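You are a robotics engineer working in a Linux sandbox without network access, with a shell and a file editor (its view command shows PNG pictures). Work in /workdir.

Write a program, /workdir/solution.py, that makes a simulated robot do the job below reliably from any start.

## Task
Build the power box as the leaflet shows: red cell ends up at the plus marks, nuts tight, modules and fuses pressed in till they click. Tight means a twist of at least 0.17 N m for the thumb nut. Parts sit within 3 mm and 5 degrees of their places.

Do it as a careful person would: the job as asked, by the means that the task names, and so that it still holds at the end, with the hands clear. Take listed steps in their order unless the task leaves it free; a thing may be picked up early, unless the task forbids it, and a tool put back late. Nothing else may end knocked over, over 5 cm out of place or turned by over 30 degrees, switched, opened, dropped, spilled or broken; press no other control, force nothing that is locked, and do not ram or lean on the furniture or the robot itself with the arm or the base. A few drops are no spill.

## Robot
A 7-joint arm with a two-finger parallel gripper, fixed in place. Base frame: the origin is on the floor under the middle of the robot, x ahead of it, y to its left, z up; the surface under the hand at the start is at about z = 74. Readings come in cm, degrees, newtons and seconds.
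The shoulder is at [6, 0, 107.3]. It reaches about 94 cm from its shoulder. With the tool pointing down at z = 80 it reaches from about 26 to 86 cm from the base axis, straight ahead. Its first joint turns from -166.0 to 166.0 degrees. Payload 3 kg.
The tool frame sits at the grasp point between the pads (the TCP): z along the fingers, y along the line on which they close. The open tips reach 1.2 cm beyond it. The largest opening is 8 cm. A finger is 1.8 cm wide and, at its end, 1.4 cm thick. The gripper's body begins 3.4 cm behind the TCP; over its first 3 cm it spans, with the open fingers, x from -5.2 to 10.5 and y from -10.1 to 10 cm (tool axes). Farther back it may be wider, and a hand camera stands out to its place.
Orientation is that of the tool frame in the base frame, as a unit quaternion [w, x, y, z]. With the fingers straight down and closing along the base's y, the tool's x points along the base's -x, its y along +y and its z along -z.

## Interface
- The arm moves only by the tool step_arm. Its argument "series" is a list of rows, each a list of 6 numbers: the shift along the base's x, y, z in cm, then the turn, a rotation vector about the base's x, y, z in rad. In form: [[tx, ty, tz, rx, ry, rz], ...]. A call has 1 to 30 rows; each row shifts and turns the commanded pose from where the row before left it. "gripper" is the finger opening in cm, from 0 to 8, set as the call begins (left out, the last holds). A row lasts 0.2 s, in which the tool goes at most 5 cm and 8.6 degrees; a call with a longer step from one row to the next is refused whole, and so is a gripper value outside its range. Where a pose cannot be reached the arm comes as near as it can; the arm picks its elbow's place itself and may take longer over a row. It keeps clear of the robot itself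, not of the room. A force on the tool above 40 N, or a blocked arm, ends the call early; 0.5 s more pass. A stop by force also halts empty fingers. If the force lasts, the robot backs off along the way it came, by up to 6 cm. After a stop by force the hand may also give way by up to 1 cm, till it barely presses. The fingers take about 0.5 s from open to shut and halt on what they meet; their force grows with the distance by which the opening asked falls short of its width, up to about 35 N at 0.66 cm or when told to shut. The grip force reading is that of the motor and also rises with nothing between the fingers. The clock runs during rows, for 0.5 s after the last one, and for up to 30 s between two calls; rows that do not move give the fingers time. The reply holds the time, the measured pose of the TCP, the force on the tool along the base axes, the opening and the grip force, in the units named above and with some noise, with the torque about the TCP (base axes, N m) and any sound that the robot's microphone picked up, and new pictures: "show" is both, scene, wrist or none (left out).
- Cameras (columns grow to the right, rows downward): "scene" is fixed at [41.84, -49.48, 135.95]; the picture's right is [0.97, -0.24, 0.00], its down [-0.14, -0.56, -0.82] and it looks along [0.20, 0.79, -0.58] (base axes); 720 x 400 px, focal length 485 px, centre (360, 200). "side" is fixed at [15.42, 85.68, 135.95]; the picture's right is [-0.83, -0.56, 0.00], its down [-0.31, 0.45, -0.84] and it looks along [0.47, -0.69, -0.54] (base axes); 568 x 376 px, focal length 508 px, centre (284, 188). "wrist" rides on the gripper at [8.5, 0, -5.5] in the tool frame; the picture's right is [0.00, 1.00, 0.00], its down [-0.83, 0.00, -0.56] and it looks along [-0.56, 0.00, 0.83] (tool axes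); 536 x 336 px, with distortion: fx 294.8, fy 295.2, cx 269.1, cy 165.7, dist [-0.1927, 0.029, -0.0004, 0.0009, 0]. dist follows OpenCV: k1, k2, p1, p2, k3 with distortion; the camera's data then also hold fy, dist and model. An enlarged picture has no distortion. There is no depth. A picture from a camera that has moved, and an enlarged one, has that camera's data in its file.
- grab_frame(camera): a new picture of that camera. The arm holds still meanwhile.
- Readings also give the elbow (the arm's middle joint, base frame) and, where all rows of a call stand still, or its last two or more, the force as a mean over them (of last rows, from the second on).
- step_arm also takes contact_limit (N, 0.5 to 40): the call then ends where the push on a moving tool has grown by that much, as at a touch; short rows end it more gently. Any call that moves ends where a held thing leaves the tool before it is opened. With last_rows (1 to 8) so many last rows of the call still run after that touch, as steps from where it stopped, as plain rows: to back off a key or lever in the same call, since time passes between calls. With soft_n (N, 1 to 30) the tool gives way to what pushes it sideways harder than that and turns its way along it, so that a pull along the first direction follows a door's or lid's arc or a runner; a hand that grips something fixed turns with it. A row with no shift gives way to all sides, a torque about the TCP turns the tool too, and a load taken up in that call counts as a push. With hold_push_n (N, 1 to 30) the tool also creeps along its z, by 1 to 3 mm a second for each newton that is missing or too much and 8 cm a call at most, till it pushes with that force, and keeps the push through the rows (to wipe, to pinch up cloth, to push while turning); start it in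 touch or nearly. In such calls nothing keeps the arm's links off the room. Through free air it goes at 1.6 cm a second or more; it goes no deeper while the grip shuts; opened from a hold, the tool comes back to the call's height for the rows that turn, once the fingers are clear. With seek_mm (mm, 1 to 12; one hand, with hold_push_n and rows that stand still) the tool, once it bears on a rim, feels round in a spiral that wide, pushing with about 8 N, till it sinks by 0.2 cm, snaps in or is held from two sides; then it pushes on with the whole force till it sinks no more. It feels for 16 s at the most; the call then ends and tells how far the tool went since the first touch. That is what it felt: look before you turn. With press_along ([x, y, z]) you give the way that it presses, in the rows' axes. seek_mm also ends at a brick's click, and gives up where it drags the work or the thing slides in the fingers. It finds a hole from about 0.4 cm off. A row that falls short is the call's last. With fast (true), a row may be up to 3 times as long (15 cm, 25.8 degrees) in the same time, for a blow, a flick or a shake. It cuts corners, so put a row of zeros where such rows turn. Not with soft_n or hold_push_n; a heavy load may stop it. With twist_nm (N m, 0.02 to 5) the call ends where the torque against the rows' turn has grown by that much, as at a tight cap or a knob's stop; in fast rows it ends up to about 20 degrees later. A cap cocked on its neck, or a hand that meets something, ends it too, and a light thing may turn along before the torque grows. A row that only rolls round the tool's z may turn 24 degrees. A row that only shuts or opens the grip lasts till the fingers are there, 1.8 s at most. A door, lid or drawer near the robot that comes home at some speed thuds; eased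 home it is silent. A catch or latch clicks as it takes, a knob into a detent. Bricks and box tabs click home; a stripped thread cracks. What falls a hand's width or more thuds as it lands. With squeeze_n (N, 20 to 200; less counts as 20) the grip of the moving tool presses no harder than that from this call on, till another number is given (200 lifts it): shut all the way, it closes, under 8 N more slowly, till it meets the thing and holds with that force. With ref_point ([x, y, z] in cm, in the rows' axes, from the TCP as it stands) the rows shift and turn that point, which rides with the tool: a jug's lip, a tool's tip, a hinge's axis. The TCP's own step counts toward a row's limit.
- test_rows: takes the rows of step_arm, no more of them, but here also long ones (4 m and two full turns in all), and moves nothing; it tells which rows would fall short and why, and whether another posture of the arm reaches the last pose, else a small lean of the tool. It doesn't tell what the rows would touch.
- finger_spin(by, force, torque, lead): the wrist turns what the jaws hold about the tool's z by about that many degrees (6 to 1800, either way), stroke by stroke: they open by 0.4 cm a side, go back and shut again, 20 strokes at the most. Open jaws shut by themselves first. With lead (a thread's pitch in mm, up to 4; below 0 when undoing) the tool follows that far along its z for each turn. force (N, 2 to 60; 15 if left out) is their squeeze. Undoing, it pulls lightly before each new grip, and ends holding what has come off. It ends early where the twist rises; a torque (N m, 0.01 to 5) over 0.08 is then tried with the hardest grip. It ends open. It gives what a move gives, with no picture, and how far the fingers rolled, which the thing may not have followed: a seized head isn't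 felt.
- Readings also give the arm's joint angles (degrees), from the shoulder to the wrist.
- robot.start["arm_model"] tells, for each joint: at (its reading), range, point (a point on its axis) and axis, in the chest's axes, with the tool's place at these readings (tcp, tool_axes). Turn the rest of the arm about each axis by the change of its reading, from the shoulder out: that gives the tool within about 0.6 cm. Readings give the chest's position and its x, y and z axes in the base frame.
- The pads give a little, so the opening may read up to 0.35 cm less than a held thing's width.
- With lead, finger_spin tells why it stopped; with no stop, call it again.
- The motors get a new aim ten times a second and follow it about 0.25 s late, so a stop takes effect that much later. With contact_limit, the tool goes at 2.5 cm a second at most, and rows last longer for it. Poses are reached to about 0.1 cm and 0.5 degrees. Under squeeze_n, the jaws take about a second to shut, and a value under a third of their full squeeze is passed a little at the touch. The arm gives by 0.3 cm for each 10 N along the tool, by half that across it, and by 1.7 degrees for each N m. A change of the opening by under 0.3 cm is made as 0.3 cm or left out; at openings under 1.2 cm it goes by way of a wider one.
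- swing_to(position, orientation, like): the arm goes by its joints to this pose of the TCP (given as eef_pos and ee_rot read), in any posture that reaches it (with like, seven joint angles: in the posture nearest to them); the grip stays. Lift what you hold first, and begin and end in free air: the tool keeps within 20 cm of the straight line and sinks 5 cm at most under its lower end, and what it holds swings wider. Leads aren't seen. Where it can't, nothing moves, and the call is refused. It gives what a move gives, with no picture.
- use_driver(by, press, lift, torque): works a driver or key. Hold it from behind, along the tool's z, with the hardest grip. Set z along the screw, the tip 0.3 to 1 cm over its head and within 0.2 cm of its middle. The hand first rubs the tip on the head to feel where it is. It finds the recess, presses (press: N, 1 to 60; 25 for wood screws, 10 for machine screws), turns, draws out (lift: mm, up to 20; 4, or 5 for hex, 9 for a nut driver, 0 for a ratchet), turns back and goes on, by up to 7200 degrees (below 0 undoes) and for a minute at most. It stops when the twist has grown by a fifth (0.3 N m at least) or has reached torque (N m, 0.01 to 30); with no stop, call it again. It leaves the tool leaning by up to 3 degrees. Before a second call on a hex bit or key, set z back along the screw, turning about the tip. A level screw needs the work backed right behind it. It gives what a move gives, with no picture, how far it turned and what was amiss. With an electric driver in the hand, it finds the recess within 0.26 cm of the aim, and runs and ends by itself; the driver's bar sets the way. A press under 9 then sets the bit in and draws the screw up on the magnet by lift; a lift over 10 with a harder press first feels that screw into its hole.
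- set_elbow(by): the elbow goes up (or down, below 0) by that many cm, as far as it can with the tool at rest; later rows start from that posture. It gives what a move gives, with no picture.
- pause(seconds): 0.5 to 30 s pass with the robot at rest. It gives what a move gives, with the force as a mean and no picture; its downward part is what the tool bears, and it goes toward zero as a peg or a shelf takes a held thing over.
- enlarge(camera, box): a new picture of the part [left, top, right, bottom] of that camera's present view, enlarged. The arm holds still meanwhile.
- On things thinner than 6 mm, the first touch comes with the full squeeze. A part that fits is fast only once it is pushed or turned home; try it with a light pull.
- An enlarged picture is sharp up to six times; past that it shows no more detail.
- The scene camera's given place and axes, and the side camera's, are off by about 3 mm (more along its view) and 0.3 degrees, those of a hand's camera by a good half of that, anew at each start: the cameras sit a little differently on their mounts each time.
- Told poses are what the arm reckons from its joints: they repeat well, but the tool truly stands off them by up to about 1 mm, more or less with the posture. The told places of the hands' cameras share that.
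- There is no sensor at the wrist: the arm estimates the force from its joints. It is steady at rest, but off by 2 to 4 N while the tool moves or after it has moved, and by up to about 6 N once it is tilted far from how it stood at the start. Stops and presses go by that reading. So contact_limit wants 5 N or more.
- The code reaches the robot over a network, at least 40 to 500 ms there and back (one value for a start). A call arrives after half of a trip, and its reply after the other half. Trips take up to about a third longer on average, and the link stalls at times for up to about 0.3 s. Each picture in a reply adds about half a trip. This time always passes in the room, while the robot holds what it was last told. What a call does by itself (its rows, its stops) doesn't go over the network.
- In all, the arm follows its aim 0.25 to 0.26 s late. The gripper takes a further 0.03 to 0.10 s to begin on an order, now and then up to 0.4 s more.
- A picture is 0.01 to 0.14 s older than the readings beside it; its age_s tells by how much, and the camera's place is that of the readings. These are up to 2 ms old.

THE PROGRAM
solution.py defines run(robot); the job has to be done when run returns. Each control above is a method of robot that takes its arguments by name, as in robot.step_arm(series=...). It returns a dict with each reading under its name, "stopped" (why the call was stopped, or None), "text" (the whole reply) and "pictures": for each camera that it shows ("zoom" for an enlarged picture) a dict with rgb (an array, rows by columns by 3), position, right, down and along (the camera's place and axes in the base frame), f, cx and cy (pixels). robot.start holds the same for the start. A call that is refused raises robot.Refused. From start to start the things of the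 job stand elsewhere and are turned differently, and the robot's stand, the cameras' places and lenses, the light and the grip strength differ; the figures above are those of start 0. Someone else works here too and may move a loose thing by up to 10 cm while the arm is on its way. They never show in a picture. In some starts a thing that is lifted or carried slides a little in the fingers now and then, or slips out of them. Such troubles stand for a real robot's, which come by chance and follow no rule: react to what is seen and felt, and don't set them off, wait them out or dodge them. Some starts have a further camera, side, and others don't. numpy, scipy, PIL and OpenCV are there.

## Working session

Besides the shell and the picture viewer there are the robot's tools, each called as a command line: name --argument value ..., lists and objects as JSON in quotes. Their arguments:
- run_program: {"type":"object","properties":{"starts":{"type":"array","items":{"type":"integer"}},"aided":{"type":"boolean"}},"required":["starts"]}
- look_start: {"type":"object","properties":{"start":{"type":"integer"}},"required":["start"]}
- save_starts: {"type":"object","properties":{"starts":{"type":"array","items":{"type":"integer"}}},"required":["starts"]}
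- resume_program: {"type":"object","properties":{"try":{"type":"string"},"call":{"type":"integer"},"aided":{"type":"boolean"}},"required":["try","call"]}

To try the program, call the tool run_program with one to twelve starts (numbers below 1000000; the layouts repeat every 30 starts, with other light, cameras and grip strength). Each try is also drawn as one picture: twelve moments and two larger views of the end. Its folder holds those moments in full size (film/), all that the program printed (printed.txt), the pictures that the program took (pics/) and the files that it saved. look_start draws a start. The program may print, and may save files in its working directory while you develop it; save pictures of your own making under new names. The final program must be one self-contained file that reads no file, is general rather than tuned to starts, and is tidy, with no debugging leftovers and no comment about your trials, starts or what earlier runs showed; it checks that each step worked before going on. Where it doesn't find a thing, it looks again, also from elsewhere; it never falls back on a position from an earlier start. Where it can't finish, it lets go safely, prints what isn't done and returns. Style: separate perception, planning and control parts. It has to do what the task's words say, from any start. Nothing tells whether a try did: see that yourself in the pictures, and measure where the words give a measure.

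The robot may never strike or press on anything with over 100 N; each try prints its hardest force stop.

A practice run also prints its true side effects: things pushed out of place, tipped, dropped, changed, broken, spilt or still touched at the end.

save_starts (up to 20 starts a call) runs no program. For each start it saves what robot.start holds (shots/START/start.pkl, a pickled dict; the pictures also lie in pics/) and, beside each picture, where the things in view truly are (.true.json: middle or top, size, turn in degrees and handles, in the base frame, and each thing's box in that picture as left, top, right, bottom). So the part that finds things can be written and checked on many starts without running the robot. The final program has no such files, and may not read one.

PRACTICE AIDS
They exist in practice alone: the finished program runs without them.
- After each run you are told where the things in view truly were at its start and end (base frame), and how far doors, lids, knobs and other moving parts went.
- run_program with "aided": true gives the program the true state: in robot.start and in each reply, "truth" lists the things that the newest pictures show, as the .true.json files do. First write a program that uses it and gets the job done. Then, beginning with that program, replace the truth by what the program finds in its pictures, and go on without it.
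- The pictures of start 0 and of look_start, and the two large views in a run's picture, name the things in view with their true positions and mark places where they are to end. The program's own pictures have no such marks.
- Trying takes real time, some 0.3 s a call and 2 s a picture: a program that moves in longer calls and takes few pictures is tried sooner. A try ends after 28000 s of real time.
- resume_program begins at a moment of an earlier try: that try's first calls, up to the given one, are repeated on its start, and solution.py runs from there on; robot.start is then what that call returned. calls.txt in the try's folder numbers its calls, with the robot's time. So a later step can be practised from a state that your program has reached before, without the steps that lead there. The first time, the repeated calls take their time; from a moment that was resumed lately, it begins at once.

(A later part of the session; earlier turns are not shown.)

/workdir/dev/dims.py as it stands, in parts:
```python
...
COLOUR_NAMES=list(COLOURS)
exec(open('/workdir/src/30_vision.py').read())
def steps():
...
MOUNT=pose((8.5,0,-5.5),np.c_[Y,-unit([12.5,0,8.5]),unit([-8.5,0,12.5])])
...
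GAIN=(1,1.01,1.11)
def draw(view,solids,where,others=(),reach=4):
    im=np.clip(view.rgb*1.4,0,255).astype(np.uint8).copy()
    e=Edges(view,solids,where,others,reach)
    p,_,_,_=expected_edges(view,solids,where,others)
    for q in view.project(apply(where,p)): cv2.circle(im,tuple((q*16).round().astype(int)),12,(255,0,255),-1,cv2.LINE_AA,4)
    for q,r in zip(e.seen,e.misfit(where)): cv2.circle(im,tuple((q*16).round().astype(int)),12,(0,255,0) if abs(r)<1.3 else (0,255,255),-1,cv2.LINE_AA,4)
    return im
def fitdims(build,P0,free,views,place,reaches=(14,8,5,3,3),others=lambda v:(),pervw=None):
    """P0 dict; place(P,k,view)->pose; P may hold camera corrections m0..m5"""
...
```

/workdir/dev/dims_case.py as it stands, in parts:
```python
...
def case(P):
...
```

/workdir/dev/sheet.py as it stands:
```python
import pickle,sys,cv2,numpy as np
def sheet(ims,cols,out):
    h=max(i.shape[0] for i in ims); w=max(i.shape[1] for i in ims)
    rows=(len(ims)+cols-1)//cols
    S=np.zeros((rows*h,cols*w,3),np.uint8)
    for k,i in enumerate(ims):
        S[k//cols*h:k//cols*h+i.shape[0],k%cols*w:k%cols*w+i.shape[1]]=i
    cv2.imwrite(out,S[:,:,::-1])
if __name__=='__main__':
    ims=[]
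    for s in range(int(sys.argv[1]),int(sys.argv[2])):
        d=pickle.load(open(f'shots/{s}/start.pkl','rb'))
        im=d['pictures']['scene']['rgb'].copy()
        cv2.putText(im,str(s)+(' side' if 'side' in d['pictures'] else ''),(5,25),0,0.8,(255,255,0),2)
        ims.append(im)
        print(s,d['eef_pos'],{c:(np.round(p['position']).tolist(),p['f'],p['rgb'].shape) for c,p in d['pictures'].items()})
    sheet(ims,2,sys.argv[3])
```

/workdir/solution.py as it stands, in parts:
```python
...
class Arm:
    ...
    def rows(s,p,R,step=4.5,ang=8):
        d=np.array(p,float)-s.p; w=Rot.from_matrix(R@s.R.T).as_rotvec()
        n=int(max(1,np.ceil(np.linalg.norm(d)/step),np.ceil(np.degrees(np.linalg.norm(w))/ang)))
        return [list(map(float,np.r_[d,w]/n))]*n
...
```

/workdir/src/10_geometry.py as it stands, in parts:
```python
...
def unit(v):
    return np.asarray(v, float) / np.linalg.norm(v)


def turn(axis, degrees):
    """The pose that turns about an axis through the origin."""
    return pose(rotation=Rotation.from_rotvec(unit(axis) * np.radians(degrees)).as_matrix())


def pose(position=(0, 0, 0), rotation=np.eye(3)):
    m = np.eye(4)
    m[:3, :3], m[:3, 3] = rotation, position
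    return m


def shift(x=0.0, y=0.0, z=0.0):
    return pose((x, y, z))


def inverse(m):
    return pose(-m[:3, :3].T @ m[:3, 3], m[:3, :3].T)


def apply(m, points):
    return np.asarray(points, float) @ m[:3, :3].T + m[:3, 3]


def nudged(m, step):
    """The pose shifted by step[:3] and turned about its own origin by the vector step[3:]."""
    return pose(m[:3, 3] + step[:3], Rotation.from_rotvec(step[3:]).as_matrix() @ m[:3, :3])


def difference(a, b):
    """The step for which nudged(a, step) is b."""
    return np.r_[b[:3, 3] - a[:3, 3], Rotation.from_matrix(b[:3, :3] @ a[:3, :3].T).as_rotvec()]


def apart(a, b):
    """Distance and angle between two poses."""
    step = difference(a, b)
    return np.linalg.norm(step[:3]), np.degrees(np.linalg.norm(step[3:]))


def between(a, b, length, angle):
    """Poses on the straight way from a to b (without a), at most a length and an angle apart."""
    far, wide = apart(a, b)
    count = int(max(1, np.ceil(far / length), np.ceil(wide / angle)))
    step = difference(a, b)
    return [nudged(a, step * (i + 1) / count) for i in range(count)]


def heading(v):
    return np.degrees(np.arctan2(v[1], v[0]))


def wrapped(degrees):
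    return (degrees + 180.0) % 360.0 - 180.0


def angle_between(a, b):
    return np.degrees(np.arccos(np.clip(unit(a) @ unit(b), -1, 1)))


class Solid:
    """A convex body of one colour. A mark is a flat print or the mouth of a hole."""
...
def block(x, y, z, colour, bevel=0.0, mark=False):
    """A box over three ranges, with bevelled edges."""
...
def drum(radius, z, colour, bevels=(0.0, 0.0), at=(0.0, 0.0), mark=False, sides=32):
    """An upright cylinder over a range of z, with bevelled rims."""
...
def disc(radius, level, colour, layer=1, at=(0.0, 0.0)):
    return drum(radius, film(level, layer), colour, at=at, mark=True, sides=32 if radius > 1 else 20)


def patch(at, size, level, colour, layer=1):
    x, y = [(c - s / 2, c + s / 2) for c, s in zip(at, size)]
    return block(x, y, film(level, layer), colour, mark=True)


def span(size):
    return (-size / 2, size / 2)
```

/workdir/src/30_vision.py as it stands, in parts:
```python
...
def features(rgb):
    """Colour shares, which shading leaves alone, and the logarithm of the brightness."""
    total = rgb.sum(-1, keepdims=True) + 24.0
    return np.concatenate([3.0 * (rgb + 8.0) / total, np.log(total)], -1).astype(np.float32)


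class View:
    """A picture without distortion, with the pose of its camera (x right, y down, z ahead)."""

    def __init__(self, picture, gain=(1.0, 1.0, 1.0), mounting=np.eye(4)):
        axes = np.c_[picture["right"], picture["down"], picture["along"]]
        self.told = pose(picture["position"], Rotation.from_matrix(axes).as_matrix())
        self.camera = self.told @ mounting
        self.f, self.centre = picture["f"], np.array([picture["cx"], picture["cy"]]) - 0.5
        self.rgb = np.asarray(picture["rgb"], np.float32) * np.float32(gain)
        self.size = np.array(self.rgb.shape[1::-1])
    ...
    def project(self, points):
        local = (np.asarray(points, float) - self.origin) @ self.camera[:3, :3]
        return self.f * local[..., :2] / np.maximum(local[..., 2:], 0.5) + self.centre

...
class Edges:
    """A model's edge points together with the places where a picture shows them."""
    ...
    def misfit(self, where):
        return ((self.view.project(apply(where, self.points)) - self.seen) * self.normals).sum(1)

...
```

```bash
cd /workdir; cat > dev/dims_case2.py <<'E'
exec(open('/workdir/dev/dims_case.py').read().split("P=dict(h=4")[0])
out2=pickle.load(open('/workdir/runs/009_start0/cal.pkl','rb'))
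P=pickle.load(open('/workdir/dev/caseP.pkl','rb'))
views=[View(o[1],GAIN) for o in out+out2 if o[0]=='case']
P.update(pz0=73.8,h=4.48,b=1.1)
P.update(x1=-8.6,x2=-3,y1=-2.3,y2=2.3,u1=3.7,u2=9.1,uy=3,f1=2.8,f2=6.3,f3=9.8,fy=-3.5)
for k in range(len(views)):
    for a in 'xyz': P['_%s%d'%(a,k)]=0
place=lambda P,k,v: shift(P['px']+P['_x%d'%k],P['py']+P['_y%d'%k],P['pz0']+P['_z%d'%k])@turn(Z,P['yaw'])
free={k:1 for k in P if k not in('pr','pz') and k[0]!='_'}
free.update({k:.3 for k in('m0','m1','m2')}); free.update({k:.01 for k in('m3','m4','m5')})
free.update({k:.02 for k in P if k[0]=='_'})
P=fitdims(case,P,free,views,place,(10,6,4,3))
print(np.array([[P['_%s%d'%(a,k)] for a in 'xyz'] for k in range(len(views))]).round(2).T)
print('tool-frame mount shift',MOUNT[:3,:3]@[P['m0'],P['m1'],P['m2']])
pickle.dump(P,open('/workdir/dev/caseP2.pkl','wb'))
M=nudged(np.eye(4),np.array([P['m%d'%i] for i in range(6)]))
ims=[]
for o in out2:
    if o[0]=='case': continue
    v=View(o[1],GAIN,M); im=np.clip(v.rgb*1.8,0,255).astype(np.uint8).copy()
    if o[0]=='fingers':
        T=v.told@inverse(MOUNT); g=o[2]['finger_gap']
        for s in (-1,1):
          for p in itertools.product((-.9,0,.9),(s*g/2,s*(g/2+.9),s*(g/2+1.4)),(-.9,0,.9)):
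            if p[0]==.9 or p[2]==-.9: cv2.circle(im,tuple((v.project(apply(T,p))*16).astype(int)),20,(0,255,0),-1,cv2.LINE_AA,4)
    ims.append(im)
sheet(ims,3,'/workdir/view/a.png')
E
time python3 dev/dims_case2.py
```

```text
n 6802 exp 6867 med 0.35 in 0.96
{'h': 4.215, 'b': 1.254, 'L': 24.543, 'W': 13.574, 'x1': -8.573, 'x2': -2.976, 'y1': -2.313, 'y2': 2.284, 'r': 1.662, 'u1': 3.724, 'u2': 9.128, 'ur': 1.448, 'uy': 2.991, 'f1': 2.824, 'f2': 6.328, 'f3': 9.826, 'fy': -3.501, 'fw': 0.985, 'fl': 2.98, 'px': 65.675, 'py': 19.114, 'yaw': -81.842, 'pz0': 74.189, 'm0': 0.0496, 'm1': 0.1355, 'm2': -0.0092, 'm3': 0.0014, 'm4': 0.0013, 'm5': -0.0062}
[[ 0.  0.  0.  0.  0. -0. -0. -0.  0. -0. -0.  0. -0. -0.  0. -0.  0.  0.
   0.]
 [ 0.  0.  0.  0.  0. -0. -0. -0. -0. -0. -0. -0.  0.  0.  0.  0. -0.  0.
   0.]
 [-0. -0.  0.  0.  0. -0. -0. -0.  0. -0.  0.  0. -0. -0.  0. -0.  0.  0.
  -0.]]
tool-frame mount shift [-0.10681972  0.04957977 -0.08380524]
real	0m6.805s
user	0m7.827s
sys	0m0.251s
```

View /workdir/view/a.png

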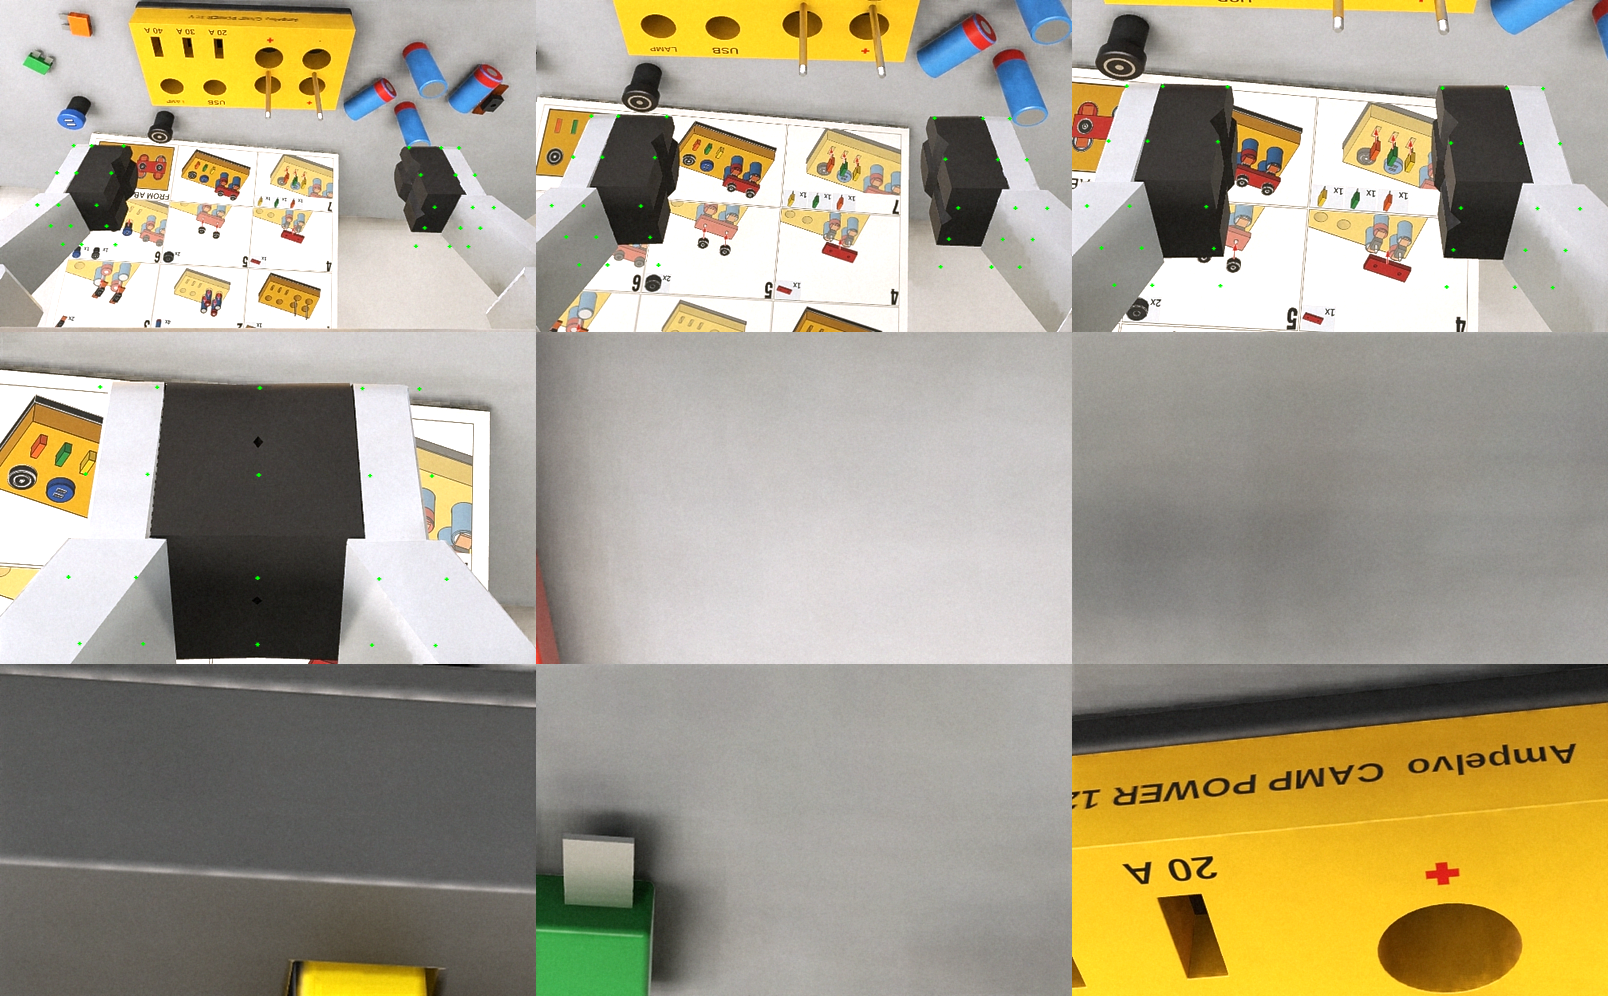

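```bash
cd /workdir; cat > dev/dims_case3.py <<'E'
exec(open('/workdir/dev/dims_case.py').read().split("P=dict(h=4")[0])
out2=pickle.load(open('/workdir/runs/009_start0/cal.pkl','rb'))
for o in out2[-5:]: print(o[0],o[2])
P=pickle.load(open('/workdir/dev/caseP2.pkl','rb'))
P.update(x1=-8.6,x2=-3,y1=-2.3,y2=2.3,u1=3.7,u2=9.1,uy=3,f1=2.8,f2=6.3,f3=9.8,fy=-3.5,L=24.6,W=13.6,r=1.667,ur=1.45,fw=1,fl=3)
P.update(x1=-8.6,x2=-2.98,u1=3.73,u2=9.14,f1=2.83,f2=6.335,f3=9.84,y1=-2.31,y2=2.3,h=4.3,b=1.2)
sol=case(P)[2:]
recs=[o for o in out+out2 if o[0]=='case']
views=[View(o[1],GAIN) for o in recs]
M=nudged(np.eye(4),np.array([P['m%d'%i] for i in range(6)]))
W0=shift(P['px'],P['py'],74.1)@turn(Z,P['yaw'])
A=[]
for v in views:
    v.camera=v.told@M
    W,s=fit(v,sol,W0,(1,1,1,3,3,3),reach=.3)
    A.append(inverse(v.camera)@W@shift(z=P['h']))   # case top in camera
from scipy.optimize import least_squares
def res(x):
    Mx=nudged(np.eye(4),x[:6]); Wx=nudged(W0@shift(z=P['h']),x[6:])
    return np.array([difference(Wx,v.told@Mx@a) for v,a in zip(views,A)])*[1,1,1,15,15,15]
r=least_squares(lambda x:res(x).ravel(),np.zeros(12))
print('mount',r.x[:6].round(4),'tool-frame',(MOUNT[:3,:3]@r.x[:3]).round(3)); print('top',nudged(W0@shift(z=P['h']),r.x[6:])[:3,3],np.degrees(r.x[9:]))
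for o,e in zip(recs,res(r.x)): print(e[:3].round(2),np.degrees(e[3:]/15).round(2),o[2]['joint angles'])
pickle.dump(r.x[:6],open('/workdir/dev/mount0.pkl','wb'))
E
python3 dev/dims_case3.py
```

```text
thumb nut {'eef_pos': [40.11, 14.27, 87.61], 'ee_rot': [0.13, -0.1, 0.986, 0.017], 'joint angles': [134.3, 34.3, -92.6, 162.3, 80.9, 26.7, -42.7], 'finger_gap': 7.98}
copper link {'eef_pos': [40.43, 31.12, 81.43], 'ee_rot': [0.127, -0.188, 0.973, 0.03], 'joint angles': [101.2, 28.4, -45.1, 143.7, 74.1, 11.0, -32.8], 'finger_gap': 7.98}
orange fuse {'eef_pos': [53.22, -5.62, 81.28], 'ee_rot': [0.131, 0.069, 0.989, -0.005], 'joint angles': [127.5, -24.6, -145.6, 141.9, -74.3, 9.9, 58.6], 'finger_gap': 7.98}
usb module {'eef_pos': [69.45, -2.68, 82.88], 'ee_rot': [0.126, 0.24, 0.962, -0.029], 'joint angles': [136.1, -42.5, -137.3, 112.6, -64.0, 34.6, 69.7], 'finger_gap': 7.98}
posts {'eef_pos': [50.58, 18.92, 92.05], 'ee_rot': [0.104, -0.001, 0.995, 0.0], 'joint angles': [119.6, -4.6, -98.0, 146.7, -23.1, 23.0, 41.6], 'finger_gap': 7.98}
mount [ 0.0249  0.1188 -0.058   0.0005  0.0025 -0.0062] tool-frame [-0.066  0.025 -0.115]
top [65.68127349 19.10648118 78.39508882] [ 0.12955328 -0.01548668  0.01061252]
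[-0.    0.03 -0.02] [0.03 0.03 0.01] [30.2, 20.9, -13.7, 108.1, 6.3, 51.9, 118.3]
[ 0.01  0.03 -0.02] [ 0.05 -0.06  0.  ] [22.5, 20.5, -5.3, 108.1, 2.4, 51.6, 61.1]
[-0.01  0.02  0.01] [-0.01 -0.03 -0.04] [14.9, 20.3, 3.0, 108.2, -1.3, 51.5, 3.5]
[-0.01  0.02  0.01] [ 0.1  -0.04 -0.02] [7.2, 20.6, 11.3, 108.3, -5.1, 51.5, -54.0]
[0.01 0.03 0.03] [-0.11 -0.04  0.05] [-0.7, 21.5, 19.9, 108.0, -9.0, 52.0, -111.4]
[-0.04 -0.03 -0.02] [-0.01  0.08 -0.01] [9.7, 29.6, 14.3, 104.3, -9.4, 47.4, -71.6]
[-0.01 -0.    0.02] [ 0.05  0.06 -0.02] [-0.1, 24.0, 12.9, 113.3, -7.4, 43.6, -83.0]
[-0.03 -0.04 -0.03] [ 0.11 -0.01  0.01] [22.3, 28.9, 0.4, 104.5, -0.3, 46.8, 13.0]
[-0.02 -0.01  0.06] [-0.03  0.02 -0.09] [13.9, 23.4, -1.7, 113.4, 0.9, 43.3, 1.7]
[-0.02 -0.02 -0.03] [0.09 0.03 0.01] [36.8, 29.7, -15.4, 104.4, 10.1, 47.3, 96.3]
[-0.01 -0.02  0.01] [-0.05 -0.09  0.01] [29.5, 24.5, -18.0, 113.4, 10.3, 43.7, 85.4]
[ 0.05 -0.07  0.05] [ 0.    0.02 -0.01] [6.9, -10.3, 10.7, 162.4, -24.3, 3.3, 31.9]
[-0.03  0.05 -0.  ] [ 0.03 -0.02 -0.01] [17.7, 39.1, -1.6, 76.4, 3.7, 89.2, 5.1]
[-0.01  0.06 -0.02] [-0.07  0.03  0.04] [16.2, 64.3, -0.3, 29.7, 4.6, 123.3, 7.3]
[0.05 0.02 0.04] [-0.05 -0.05 -0.06] [9.9, 15.7, -8.7, 114.9, 44.5, 64.6, 56.0]
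[-0.02 -0.01 -0.11] [0.01 0.06 0.08] [70.9, 32.4, -36.8, 91.7, -6.0, 74.5, 118.7]
[ 0.04 -0.04  0.01] [-0.04  0.04 -0.02] [63.1, 5.6, -38.7, 128.9, -3.9, 42.5, 57.3]
[ 0.05 -0.03  0.06] [-0.05 -0.05  0.02] [45.4, 26.7, -58.8, 108.3, 49.4, 77.4, -132.8]
[ 0.01  0.03 -0.03] [-0.05  0.02  0.05] [90.7, 47.0, -68.1, 103.8, 7.6, 67.4, -77.1]
```

```bash
cd /workdir
cat > dev/dims_pad.py <<'E'
exec(open('/workdir/dev/dims.py').read())
from sheet import sheet
out2=pickle.load(open('/workdir/runs/009_start0/cal.pkl','rb'))
M=nudged(np.eye(4),pickle.load(open('/workdir/dev/mount0.pkl','rb')))
recs=[o for o in out+out2 if o[0]=='fingers']
# hand-picked corners in the closed picture and the others -> rays
for o in recs:
    v=View(o[1],GAIN,M); T=v.told@inverse(MOUNT); g=o[2]['finger_gap']
    print(g,v.f,v.centre)
ims=[cv2.resize(np.clip(View(recs[i][1],GAIN).rgb*1.9,0,255).astype(np.uint8),None,fx=1.5,fy=1.5,interpolation=cv2.INTER_CUBIC) for i in (1,2)]
sheet(ims,2,'/workdir/view/a.png')
def pads(P,g):
    s=[]
    for k in (-1,1):
        s.append(block((P['x0'],P['x1']),(k*g/2,k*(g/2+P['p'])),(P['z0'],P['z1']),'black'))
        s.append(block((P['x1']-.3,P['x1']),(k*(g/2+P['p']),k*(g/2+P['q'])),(P['z0'],P['z1']),'white'))
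        s.append(block((P['x0'],P['x1']+.1),(k*(g/2+P['p']-.15),k*(g/2+3)),(P['z0']-2,P['z0']),'unknown'))
    return s
from scipy.optimize import least_squares
P=dict(x0=-.9,x1=.9,p=.9,q=1.38,z0=-.55,z1=1.0,y=0,rz=0,rx=0); keys=list(P)
views=[View(o[1],GAIN,M) for o in recs]; gaps=[o[2]['finger_gap'] for o in recs]
place=lambda P,v: v.told@inverse(MOUNT)@shift(y=P['y'])@turn(Z,P['rz'])@turn(X,P['rx'])
for reach in (12,7,4,3):
    E=[Edges(v,pads(P,g),place(P,v),(),reach) for v,g in zip(views,gaps)]
    def mis(x):
        Q=dict(zip(keys,x)); rs=[]
        for e,g in zip(E,gaps):
            if g<1: continue
            s=pads(Q,g); off=np.cumsum([0]+[len(a.vertices) for a in s]); V=np.vstack([a.vertices for a in s])
            o=off[e.source[:,0].astype(int)]; t=e.source[:,3:]
            e.points=V[o+e.source[:,1].astype(int)]*(1-t)+V[o+e.source[:,2].astype(int)]*t
            rs.append(e.misfit(place(Q,e.view)))
        return np.r_[np.concatenate(rs),(Q['x0']+Q['x1'])*3,Q['rx']*20]
    r=least_squares(mis,[P[k] for k in keys],loss='cauchy',f_scale=max(.7,reach*.3)); P=dict(zip(keys,r.x))
print({k:round(float(v),3) for k,v in P.items()},np.median(np.abs(r.fun)))
sheet(ims+[cv2.resize(draw(views[i],pads(P,gaps[i]),place(P,views[i])),None,fx=1.5,fy=1.5) for i in (0,1)],2,'/workdir/view/a.png')
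E
python3 dev/dims_pad.py
```

```text
8.0 341.5 [268.8  54.8]
3.04 688.2 [268.2 -97.4]
0.0 1091.5 [ 268.3 -236.9]
8.0 341.5 [268.8  54.8]
4.99 514.1 [268.4 -20.8]
2.99 688.2 [268.2 -97.4]
0.0 1091.5 [ 268.3 -236.9]
{'x0': -0.826, 'x1': 0.818, 'p': 0.974, 'q': 1.464, 'z0': -0.585, 'z1': 1.003, 'y': -0.024, 'rz': -0.107, 'rx': -0.071} 0.46821343214297023
```

View /workdir/view/a.png

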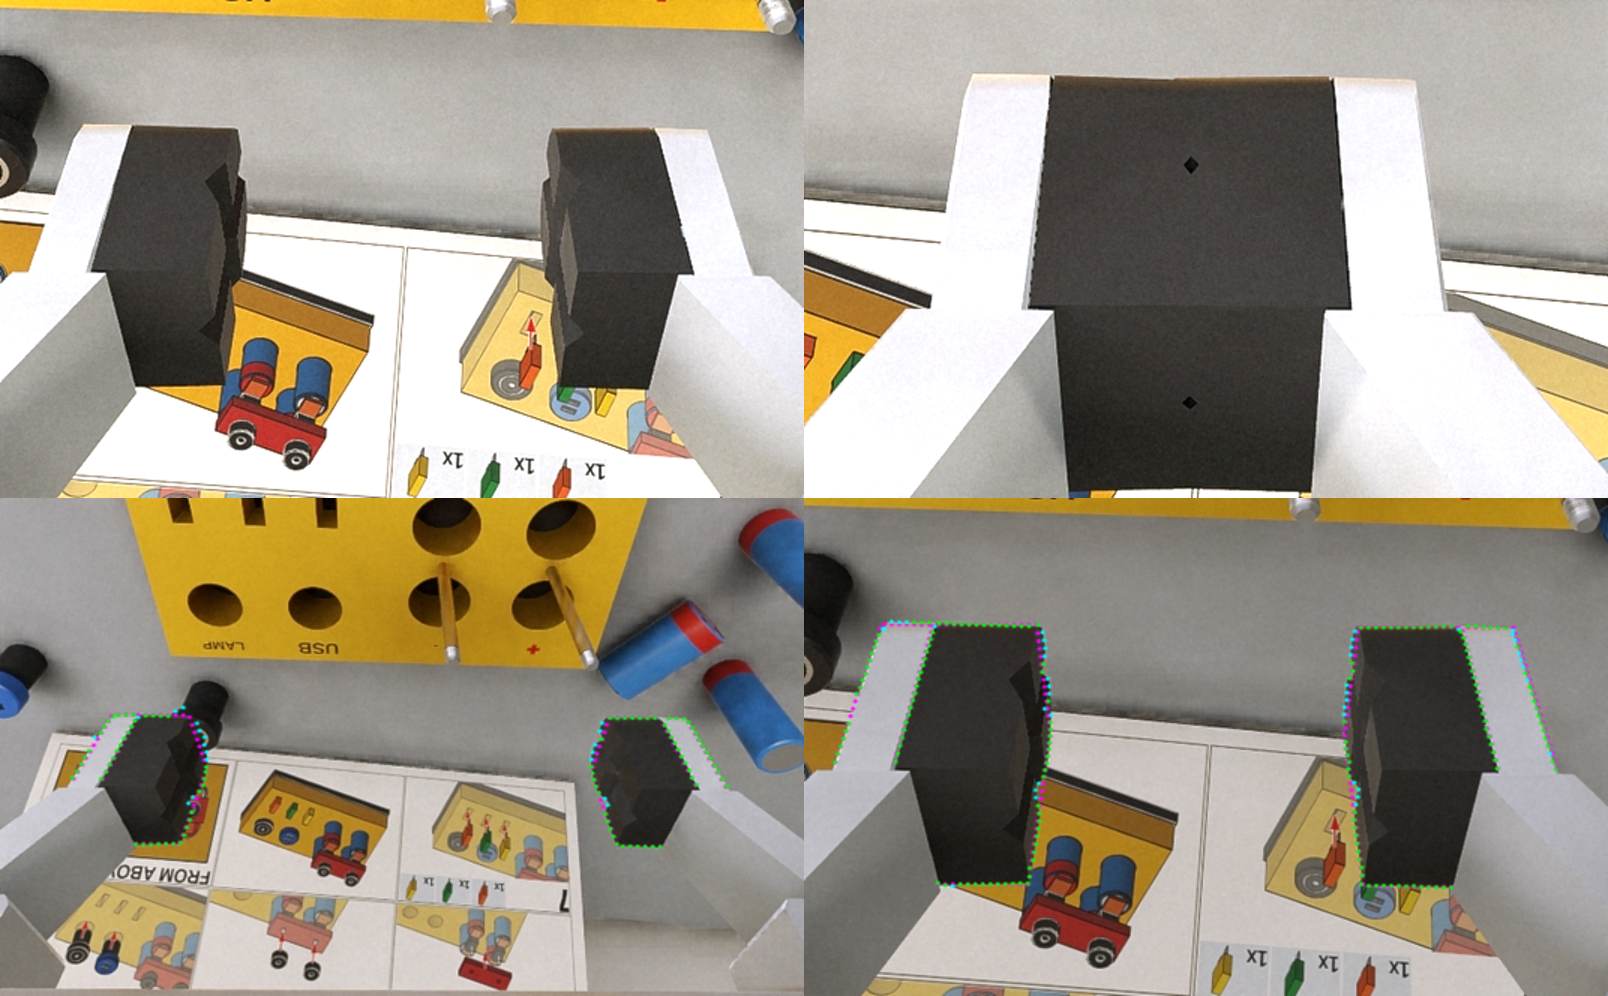

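```bash
cd /workdir; cat > src/20_models.py <<'E'

# ======================================================================================
# Models of the parts and of the hand
# ======================================================================================

# Each colour's look beside a mid-grey table, and the family that it is sorted into.
COLOURS = {
    "table": ((105, 105, 105), "grey"), "grey": ((100, 100, 100), "grey"), "white": ((165, 165, 165), "grey"),
    "yellow": ((185, 145, 15), "yellow"), "dull yellow": ((120, 88, 12), "yellow"), "well": ((70, 48, 12), None),
    "red": ((160, 35, 28), "red"), "red hole": ((70, 18, 14), None),
    "blue": ((45, 100, 150), "blue"), "navy": ((35, 70, 145), "blue"), "green": ((25, 115, 40), "green"),
    "orange": ((190, 85, 12), "orange"), "copper": ((125, 52, 15), "orange"),
    "black": ((42, 42, 42), "dark"), "black hole": ((14, 14, 14), "dark"), "unknown": (None, None),
}
COLOUR_NAMES = list(COLOURS)
FAMILIES = ["grey", "dark", "red", "orange", "yellow", "green", "blue"]

DECK = 4.45                      # the case's top face over the table
WELL_FLOOR = 1.25
POST_TOP = 11.55
POST_X = (-8.6, -3.0)
WELLS = [(x, y) for x in POST_X for y in (2.3, -2.3)]
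MODULE_HOLES = {"usb module": (3.7, 3.0), "lamp module": (9.1, 3.0)}
FUSE_SLOTS = {"yellow fuse": (2.8, -3.5), "green fuse": (6.3, -3.5), "orange fuse": (9.8, -3.5)}
HOLDER_SLOTS = (-4.0, 0.0, 4.0)
HOLDER_TOP, HOLDER_FLOOR = 2.2, 0.4
CELL_LENGTH, LINK_HEIGHT, PLATE_HEIGHT, NUT_HEIGHT = 7.0, 1.3, 1.0, 1.7
MODULE_STEM, MODULE_HEIGHT, FUSE_HEIGHT = 3.0, 4.0, 3.4


def surface_points(solids, spacing):
    """Points spread over the faces and edges of solids, for clearance checks."""
    clouds = []
    for solid in solids:
        for a, b, c in solid.vertices[ConvexHull(solid.vertices).simplices]:
            n = int(np.ceil(2 * max(np.linalg.norm(b - a), np.linalg.norm(c - a)) / spacing))
            i, j = np.nonzero(np.add.outer(np.arange(n + 1), np.arange(n + 1)) <= n)
            clouds.append(a + np.outer(i / n, b - a) + np.outer(j / n, c - a))
    cloud = np.vstack(clouds)
    cloud = cloud[np.argsort(-np.linalg.norm(cloud - cloud.mean(0), axis=1))]
    return cloud[np.unique(np.floor(cloud / spacing), axis=0, return_index=True)[1]]


class Kind:
    """One sort of thing: its shape, the ways it can rest, and how many of them there are.

    'period' is the turn about its own z after which it looks the same; 0 for a round thing.
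    """

    def __init__(self, name, solids, period, tilts=(), count=1, spacing=0.25):
        self.name, self.solids, self.period, self.count = name, solids, period, count
        self.body = [s for s in solids if not s.mark]
        self.corners = np.vstack([s.vertices for s in self.body])
        self.middle = (self.corners.min(0) + self.corners.max(0)) / 2
        self.radius = np.linalg.norm(self.corners - self.middle, axis=1).max()
        self.points = surface_points(self.body, spacing)
        self.rests = [self.resting(tilt) for tilt in (np.eye(4),) + tuple(tilts)]

    def resting(self, tilt):
        """The tilted thing with its middle over the origin and its lowest point at z = 0."""
        x, y, _ = apply(tilt, self.middle)
        return shift(-x, -y, -apply(tilt, self.corners)[:, 2].min()) @ tilt


def case_solids():
    solids = [block(span(25.0), span(14.0), (0.0, 1.2), "black"),
              block(span(24.6), span(13.6), (1.2, DECK - 0.002), "dull yellow"),
              patch((0, 0), (24.6, 13.6), DECK - 0.002, "yellow")]
    solids += [disc(1.667, DECK, "well", at=at) for at in WELLS]
    solids += [disc(1.45, DECK, "well", at=at) for at in MODULE_HOLES.values()]
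    solids += [patch(at, (1.0, 3.0), DECK, "well") for at in FUSE_SLOTS.values()]
    return solids + [drum(0.33, (DECK, POST_TOP), "unknown", at=(x, 0), sides=12) for x in POST_X]


def cell_solids():
    top = CELL_LENGTH
    return [drum(1.605, (0.0, 5.64), "blue", (0.12, 0.0)), drum(1.605, (5.64, top - 0.14), "red"),
            drum(1.605, (top - 0.14, top), "blue", (0.0, 0.12)), disc(1.3, 0.0, "grey", -1),
            disc(1.42, top, "red"), disc(0.65, top, "grey", 2)]


def link_solids():
    return [block(span(1.82), span(6.6), (0.0, 0.25), "copper", 0.03),
            block(span(1.72), span(2.8), (0.25, LINK_HEIGHT), "black", 0.04),
            disc(0.38, LINK_HEIGHT, "black hole"), disc(0.38, 0.0, "red hole", -1)]


def plate_solids():
    holes = [disc(0.38, level, "red hole", layer, (x, 0))
             for x in (-2.8, 2.8) for level, layer in ((PLATE_HEIGHT, 1), (0.0, -1))]
    return [block(span(9.6), span(3.6), (0.0, PLATE_HEIGHT), "red", 0.04)] + holes


def nut_solids():
    return [drum(0.85, (0.0, 0.5), "black"), drum(1.24, (0.5, NUT_HEIGHT), "black", (0.1, 0.1)),
            disc(0.34, NUT_HEIGHT, "black hole"), disc(0.34, 0.0, "black hole", -1)]


def module_solids(colour):
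    return [drum(1.4, (0.0, MODULE_STEM), "black", (0.1, 0.0)),
            drum(1.803, (MODULE_STEM, MODULE_HEIGHT), colour, (0.0, 0.12))]


def usb_solids():
    sockets = [patch((0, y), (1.31, 0.55), MODULE_HEIGHT, "black hole") for y in (-0.5, 0.5)]
    tongues = [patch((0, y + 0.086), (1.12, 0.2), MODULE_HEIGHT, "white", 2) for y in (-0.5, 0.5)]
    return module_solids("navy") + sockets + tongues


def lamp_solids():
    rings = ((1.155, "white"), (0.955, "black"), (0.304, "white"))
    return module_solids("black") + [disc(r, MODULE_HEIGHT, c, i + 1) for i, (r, c) in enumerate(rings)]


def fuse_solids(colour):
    blades = [block(span(0.1), (side * 0.36, side * 1.16), (0.0, 1.3), "grey") for side in (-1, 1)]
    return blades + [block(span(0.9), span(2.9), (1.3, FUSE_HEIGHT), colour, 0.06)]


def holder_solids():
    slots = [patch((x, 0), (1.08, 3.09), HOLDER_TOP, "black hole") for x in HOLDER_SLOTS]
    return [block(span(11.6), span(5.0), (0.0, HOLDER_TOP), "black", 0.04)] + slots


def leaflet_solids():
    """A board that leans back from its lower edge, which runs along x; it faces -y."""
    face = np.array([(x, 18.9 * t, 26.5 * t) for x in span(42.0) for t in (0, 1)])
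    return [Solid(np.vstack([face, face + (0, 0.3, 0)]), "white")]


UPSIDE_DOWN, ON_X_FACE, ON_Y_FACE = turn(X, 180), turn(Y, 90), turn(X, 90)
CASE = Kind("case", case_solids(), 360, spacing=0.4)
LEAFLET = Kind("leaflet", leaflet_solids(), 360, spacing=1.2)
HOLDER = Kind("fuse holder", holder_solids(), 180, spacing=0.3)
CELL = Kind("cell", cell_solids(), 0, (UPSIDE_DOWN, ON_X_FACE), 4)
LINK = Kind("copper link", link_solids(), 180, (UPSIDE_DOWN, ON_X_FACE), 2)
PLATE = Kind("clamp plate", plate_solids(), 180, (ON_Y_FACE,))
NUT = Kind("thumb nut", nut_solids(), 0, (UPSIDE_DOWN, ON_X_FACE), 2)
USB = Kind("usb module", usb_solids(), 360, (UPSIDE_DOWN, turn(Y, 82)))
LAMP = Kind("lamp module", lamp_solids(), 0, (UPSIDE_DOWN, turn(Y, 82)))
FUSES = [Kind(colour + " fuse", fuse_solids(colour), 180, (UPSIDE_DOWN, ON_X_FACE, ON_Y_FACE))
         for colour in ("yellow", "green", "orange")]
LOOSE_KINDS = [HOLDER, PLATE, CELL, USB, LINK, LAMP] + FUSES + [NUT]

# The wrist camera's nominal pose in the tool frame.
MOUNT = pose((8.5, 0.0, -5.5), np.c_[Y, -unit((12.5, 0, 8.5)), unit((-8.5, 0, 12.5))])
TIP = 1.17                       # how far the finger tips reach beyond the TCP
PAD_MIDDLE = 0.3


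def pad_solids(gap):
    """The finger ends as the wrist camera sees them."""
    solids = []
    for side in (-1, 1):
        inner, back, outer = [side * (gap / 2 + t) for t in (0.0, 0.974, 1.464)]
        solids += [block(span(1.644), (inner, back), (-0.585, 1.003), "black"),
                   block((0.52, 0.822), (back, outer), (-0.585, 1.003), "white"),
                   Solid([(x, y + side * flare, z) for x in (-0.85, 0.95) for y in (back - 0.15 * side, outer + 0.1 * side)
                          for flare, z in ((0.0, -0.586), (1.3, -2.6))], "unknown")]
    return solids


def finger_solids(gap):
    solids = []
    for side in (-1, 1):
        inner, outer = side * gap / 2, side * (gap / 2 + 1.47)
        end = [(x * w, y, z) for x in (-1, 1) for y in (inner, outer) for w, z in ((0.66, TIP), (0.87, 0.95), (0.9, -0.6))]
        shank = [(x * w, inner + side * t, z) for x in (-1, 1)
                 for w, z, thickness in ((0.95, -0.6, (0.8, 1.6)), (1.05, -2.5, (1.2, 2.7)), (1.05, -3.4, (1.2, 2.7)))
                 for t in thickness]
        solids += [Solid(end, "black"), Solid(shank, "white")]
    return solids


def hand_solids():
    palm = [(x * w, y * 10.2, z) for x in (-1, 1) for y in (-1, 1) for w, z in ((1.6, -3.4), (2.3, -5.7), (3.1, -10.0), (3.1, -12.5))]
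    camera = block(span(2.7), span(2.5), (-2.9, 0.05), "black")
    bracket = [(x, y, z + t) for x, z in ((8.6, -7.4), (2.5, -9.6)) for y in (-0.8, 0.8) for t in (-0.6, 0.6)]
    return [Solid(palm, "white"), block((-5.25, -2.0), span(3.4), (-9.0, -4.65), "black"),
            Solid(apply(MOUNT, camera.vertices), "black"), Solid(bracket, "black"),
            drum(4.6, (-19.0, -11.0), "white", sides=12), block(span(7.0), (-10.0, 10.0), (-15.5, -11.0), "white")]


HAND = hand_solids()

E
python3 - <<'E'
s=open('/workdir/src/30_vision.py').read()
s=s.replace('''class View:
''','''def colour_steps():
    """For each pair of colours, the weights that read their difference in features as 1."""
    table = np.full((len(COLOURS), len(COLOURS), 4), np.nan, np.float32)
    for (i, (a, _)), (j, (b, _)) in itertools.product(enumerate(COLOURS.values()), repeat=2):
        if a and b:
            change = features(np.array(a, float)) - features(np.array(b, float))
            if np.linalg.norm(change) > 0.2:
                weights = change * (1, 1, 1, 0.15 if np.linalg.norm(change[:3]) > 0.45 else 1)
                table[i, j] = weights / (weights @ change)
    return table


COLOUR_STEPS = colour_steps()


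class View:
''')
open('/workdir/src/30_vision.py','w').write(s)
E
cat > src/50_kinematics.py <<'E'

# ======================================================================================
# Planning: the arm's joints
# ======================================================================================

DOWNWARD = pose(rotation=np.diag([-1.0, 1.0, -1.0]))


def aimed(yaw, pitch=0.0):
    """The tool pointing down, turned by yaw; a positive pitch lowers the camera's side."""
    return turn(Z, yaw) @ turn(Y, -pitch) @ DOWNWARD


class Kinematics:
    """Predicts the joint angles with which the arm holds a pose or follows a path."""

    def __init__(self, model, chest):
        self.home = np.array(model["at"], float)
        self.low, self.high = np.array(model["range"], float).T
        self.points = np.array(model["point"], float) + chest
        self.axes = np.array([unit(a) for a in model["axis"]])
        self.cross = np.array([np.cross(np.eye(3), a) for a in self.axes])
        self.squared = self.cross @ self.cross
        self.tool = pose(np.add(model["tcp"], chest), Rotation.from_matrix(np.array(model["tool_axes"]).T).as_matrix())

    def chain(self, joints):
        """The tool's pose, and a point on each joint's axis and that axis."""
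        angles = np.radians(joints - self.home)[:, None, None]
        turns = np.eye(3) + np.sin(angles) * self.cross + (1 - np.cos(angles)) * self.squared
        rotation, offset, points, axes = np.eye(3), np.zeros(3), np.empty((7, 3)), np.empty((7, 3))
        for i in range(7):
            points[i], axes[i] = rotation @ self.points[i] + offset, rotation @ self.axes[i]
            rotation = rotation @ turns[i]
            offset = points[i] - rotation @ self.points[i]
        return pose(offset, rotation) @ self.tool, points, axes

    def margin(self, joints):
        """Degrees to the nearest joint limit; a nearly straight elbow counts as one."""
        return min((joints - self.low).min(), (self.high - joints).min(), joints[3] - 30.0)

    def solve(self, goal, joints, rounds=6, relax=False):
        """Joint angles for a pose by the least change; with relax the elbow seeks an easy place."""
        for left in range(rounds, 0, -1):
            tool, points, axes = self.chain(joints)
            error = difference(tool, goal) * (0.01, 0.01, 0.01, 0.3, 0.3, 0.3)
            size = np.linalg.norm(error)
            if size < 3e-4 and not (relax and left > rounds / 3):
                return joints
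            slopes = np.vstack([0.01 * np.cross(axes, tool[:3, 3] - points).T, 0.3 * axes.T])
            solver = slopes.T @ np.linalg.inv(slopes @ slopes.T + 1e-4 * np.eye(6))
            step = np.degrees(solver @ error) * min(1.0, 0.12 / max(size, 1e-9))
            if relax and left > rounds / 3:
                pull = np.clip(self.low + 35 - joints, 0, None) - np.clip(joints - self.high + 35, 0, None)
                pull[2] -= 0.5 * joints[2]
                pull[4] -= 0.1 * joints[4]
                step += np.clip(pull - solver @ (slopes @ pull), -10, 10)
            joints = np.clip(joints + np.clip(step, -25, 25), self.low, self.high)
        return None

    def posture(self, goal):
        """An easy posture for a pose, clear of the joint limits, or None."""
        wrist = goal[:3, 3] - 21.0 * goal[:3, 2]
        level = turn(np.cross(goal[:3, 2], -Z) + 1e-9 * X, angle_between(goal[:3, 2], -Z)) @ goal
        roll = heading(wrist) - heading(-level[:3, 0])
        middle = (self.low[6] + self.high[6]) / 2
        seed = np.array([heading(wrist), 15.0, 0.0, 115.0, 0.0, 50.0, middle + wrapped(roll - middle)])
        joints = self.solve(goal, np.clip(seed, self.low, self.high), 24, relax=True)
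        return joints if joints is not None and self.margin(joints) > 6.0 else None

    def follow(self, path, joints):
        """The joint angles along a path of poses, or None where the arm would not get through."""
        track = []
        for goal in path:
            before, joints = joints, self.solve(goal, joints)
            if joints is None or self.margin(joints) < min(3.0, self.margin(before)) or np.abs(joints - before).max() > 35:
                return None
            track.append(joints)
        return track

    def wrist_balls(self, joints):
        """Balls (centre, radius) that cover the wrist and the forearm."""
        tool, points, axes = self.chain(joints)
        wrist, forearm, side = points[5], axes[4], axes[5]
        return [(tool[:3, 3] - 21.5 * tool[:3, 2], 6.2), (wrist - 1.0 * side, 6.0), (wrist + 6.5 * side, 6.5),
                (wrist - 10 * forearm + 7 * side, 6.5), (wrist - 20 * forearm + 3 * side, 8.0)]

E
cat > src/70_arm.py <<'E'

# ======================================================================================
# Control: the arm, the gripper and the wrist camera
# ======================================================================================

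STILL = [0.0] * 6


class Arm:
    """Drives the robot and keeps its latest readings. Moves start from the measured pose."""

    def __init__(self, robot):
        self.robot = robot
        self.kinematics = Kinematics(robot.start["arm_model"], np.array(robot.start["chest position"]))
        self.gain, self.mounting = np.ones(3), np.eye(4)
        self.frame = np.array(robot.start["pictures"]["wrist"]["rgb"].shape[1::-1])
        self.lens = robot.start["pictures"]["wrist"]
        self.heard = []
        self.read(robot.start)

    def read(self, reply):
        w, x, y, z = reply["ee_rot"]
        self.tool = pose(reply["eef_pos"], Rotation.from_quat([x, y, z, w]).as_matrix())
        self.joints = np.array(reply["joint angles"], float)
        self.gap, self.force = reply["finger_gap"], np.array(reply["ft_force"], float)
        self.stopped, self.text = reply["stopped"], reply["text"]
        self.heard += [line for line in self.text.splitlines() if line.startswith("sound")]
        return reply

    def steps(self, rows, **options):
        """Runs rows of shifts and turns; says whether they all ran."""
        for first in range(0, len(rows), 30):
            self.read(self.robot.step_arm(series=[[float(v) for v in row] for row in rows[first:first + 30]], **options))
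            if self.stopped:
                return False
        return True

    def follow(self, path, **options):
        """Goes through poses that lie at most a row apart."""
        poses = [self.tool] + list(path)
        return self.steps([difference(a, b) for a, b in zip(poses, poses[1:])], **options)

    def move(self, goal, length=4.0, **options):
        return self.follow(between(self.tool, goal, length, 7.5), **options)

    def settle(self, goal, tolerance=0.03):
        """Makes small corrections till the measured pose is the goal."""
        for _ in range(4):
            far, wide = apart(self.tool, goal)
            if (far < tolerance and wide < 0.3) or not self.move(goal):
                break

    def swing(self, goal, joints):
        x, y, z, w = Rotation.from_matrix(goal[:3, :3]).as_quat()
        try:
            self.read(self.robot.swing_to(position=goal[:3, 3].tolist(), orientation=[w, x, y, z], like=joints.tolist()))
        except self.robot.Refused:
            return False
        return not self.stopped

    def grip(self, opening):
        self.steps([STILL] * (2 + int(abs(opening - self.gap) > 1.5)), gripper=float(np.clip(opening, 0.0, 8.0)))

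    def lens_pixels(self, points):
        """Where points fall in the wrist camera's own, distorted picture."""
        local = apply(inverse(self.tool @ MOUNT @ self.mounting), points)
        flat = np.clip(local[:, :2] / np.maximum(local[:, 2:], 0.5), -1.3, 1.3)
        squared = (flat ** 2).sum(1, keepdims=True)
        k1, k2 = self.lens["dist"][:2]
        return self.lens["f"] * flat * (1 + k1 * squared + k2 * squared ** 2) + (self.lens["cx"], self.lens["cy"])

    def picture(self, centre, width):
        """An enlarged wrist picture, 'width' pixels of the camera's own wide."""
        size = np.clip(width, self.frame[0] / 6, self.frame[0]) * self.frame / self.frame[0]
        low = np.clip(np.asarray(centre) - size / 2, 0, self.frame - size)
        reply = self.robot.enlarge(camera="wrist", box=[int(v) for v in np.r_[low, low + size]])
        return View(reply["pictures"]["zoom"], self.gain, self.mounting)

    def picture_of(self, points):
        """The most enlarged wrist picture that holds these points."""
        pixels = np.clip(self.lens_pixels(np.asarray(points, float)), 0, self.frame)
        low, high = pixels.min(0), pixels.max(0)
        return self.picture((low + high) / 2, ((high - low + 6) * self.frame[0] / self.frame).max())

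E
cat > dev/build.sh <<'E'
#!/bin/bash
# build.sh [extra files]: src/*.py (+ extras) -> solution.py
cd /workdir; cat src/*.py "$@" > solution.py; python3 -c "import ast;ast.parse(open('solution.py').read())"
E
chmod +x dev/build.sh
cat > dev/x_survey.py <<'E'

import pickle,time
def run(robot):
    arm=Arm(robot); K=arm.kinematics; out=[]
    raw=robot.enlarge
    def enl(**kw):
        r=raw(**kw); out.append((r['pictures']['zoom'],arm.gap)); return r
    robot.enlarge=enl
    t0=time.time()
    for x,y in ((49,45),(76,45),(76,10),(49,10),(49,-25),(76,-25),(68,10)):
        target=np.array([x,y,74.])
        for pitch in range(-25,30,5):
            R=aimed(0.4*heading(target),pitch)
            ray=unit((R@MOUNT)[:3,:3]@np.array([0,-.14,1]))
            cam=target-ray*(41 if x!=68 else 50)
            goal=pose(cam-R[:3,:3]@MOUNT[:3,3],R[:3,:3])
            q=K.posture(goal)
            if q is not None and K.margin(q)>15: break
        ok=arm.swing(goal,q)
        print(x,y,pitch,goal[:3,3].round(1),ok,np.round(apart(goal,arm.tool),2),np.abs(q-arm.joints).max().round(1))
        arm.picture((268,125),357 if x!=68 else 536)
    print('real',time.time()-t0)
    pickle.dump((out,robot.start['truth']),open('survey.pkl','wb'))
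E
dev/build.sh dev/x_survey.py; time python3 solution.py
```

```text
real	0m0.932s
user	0m0.990s
sys	0m0.081s
```

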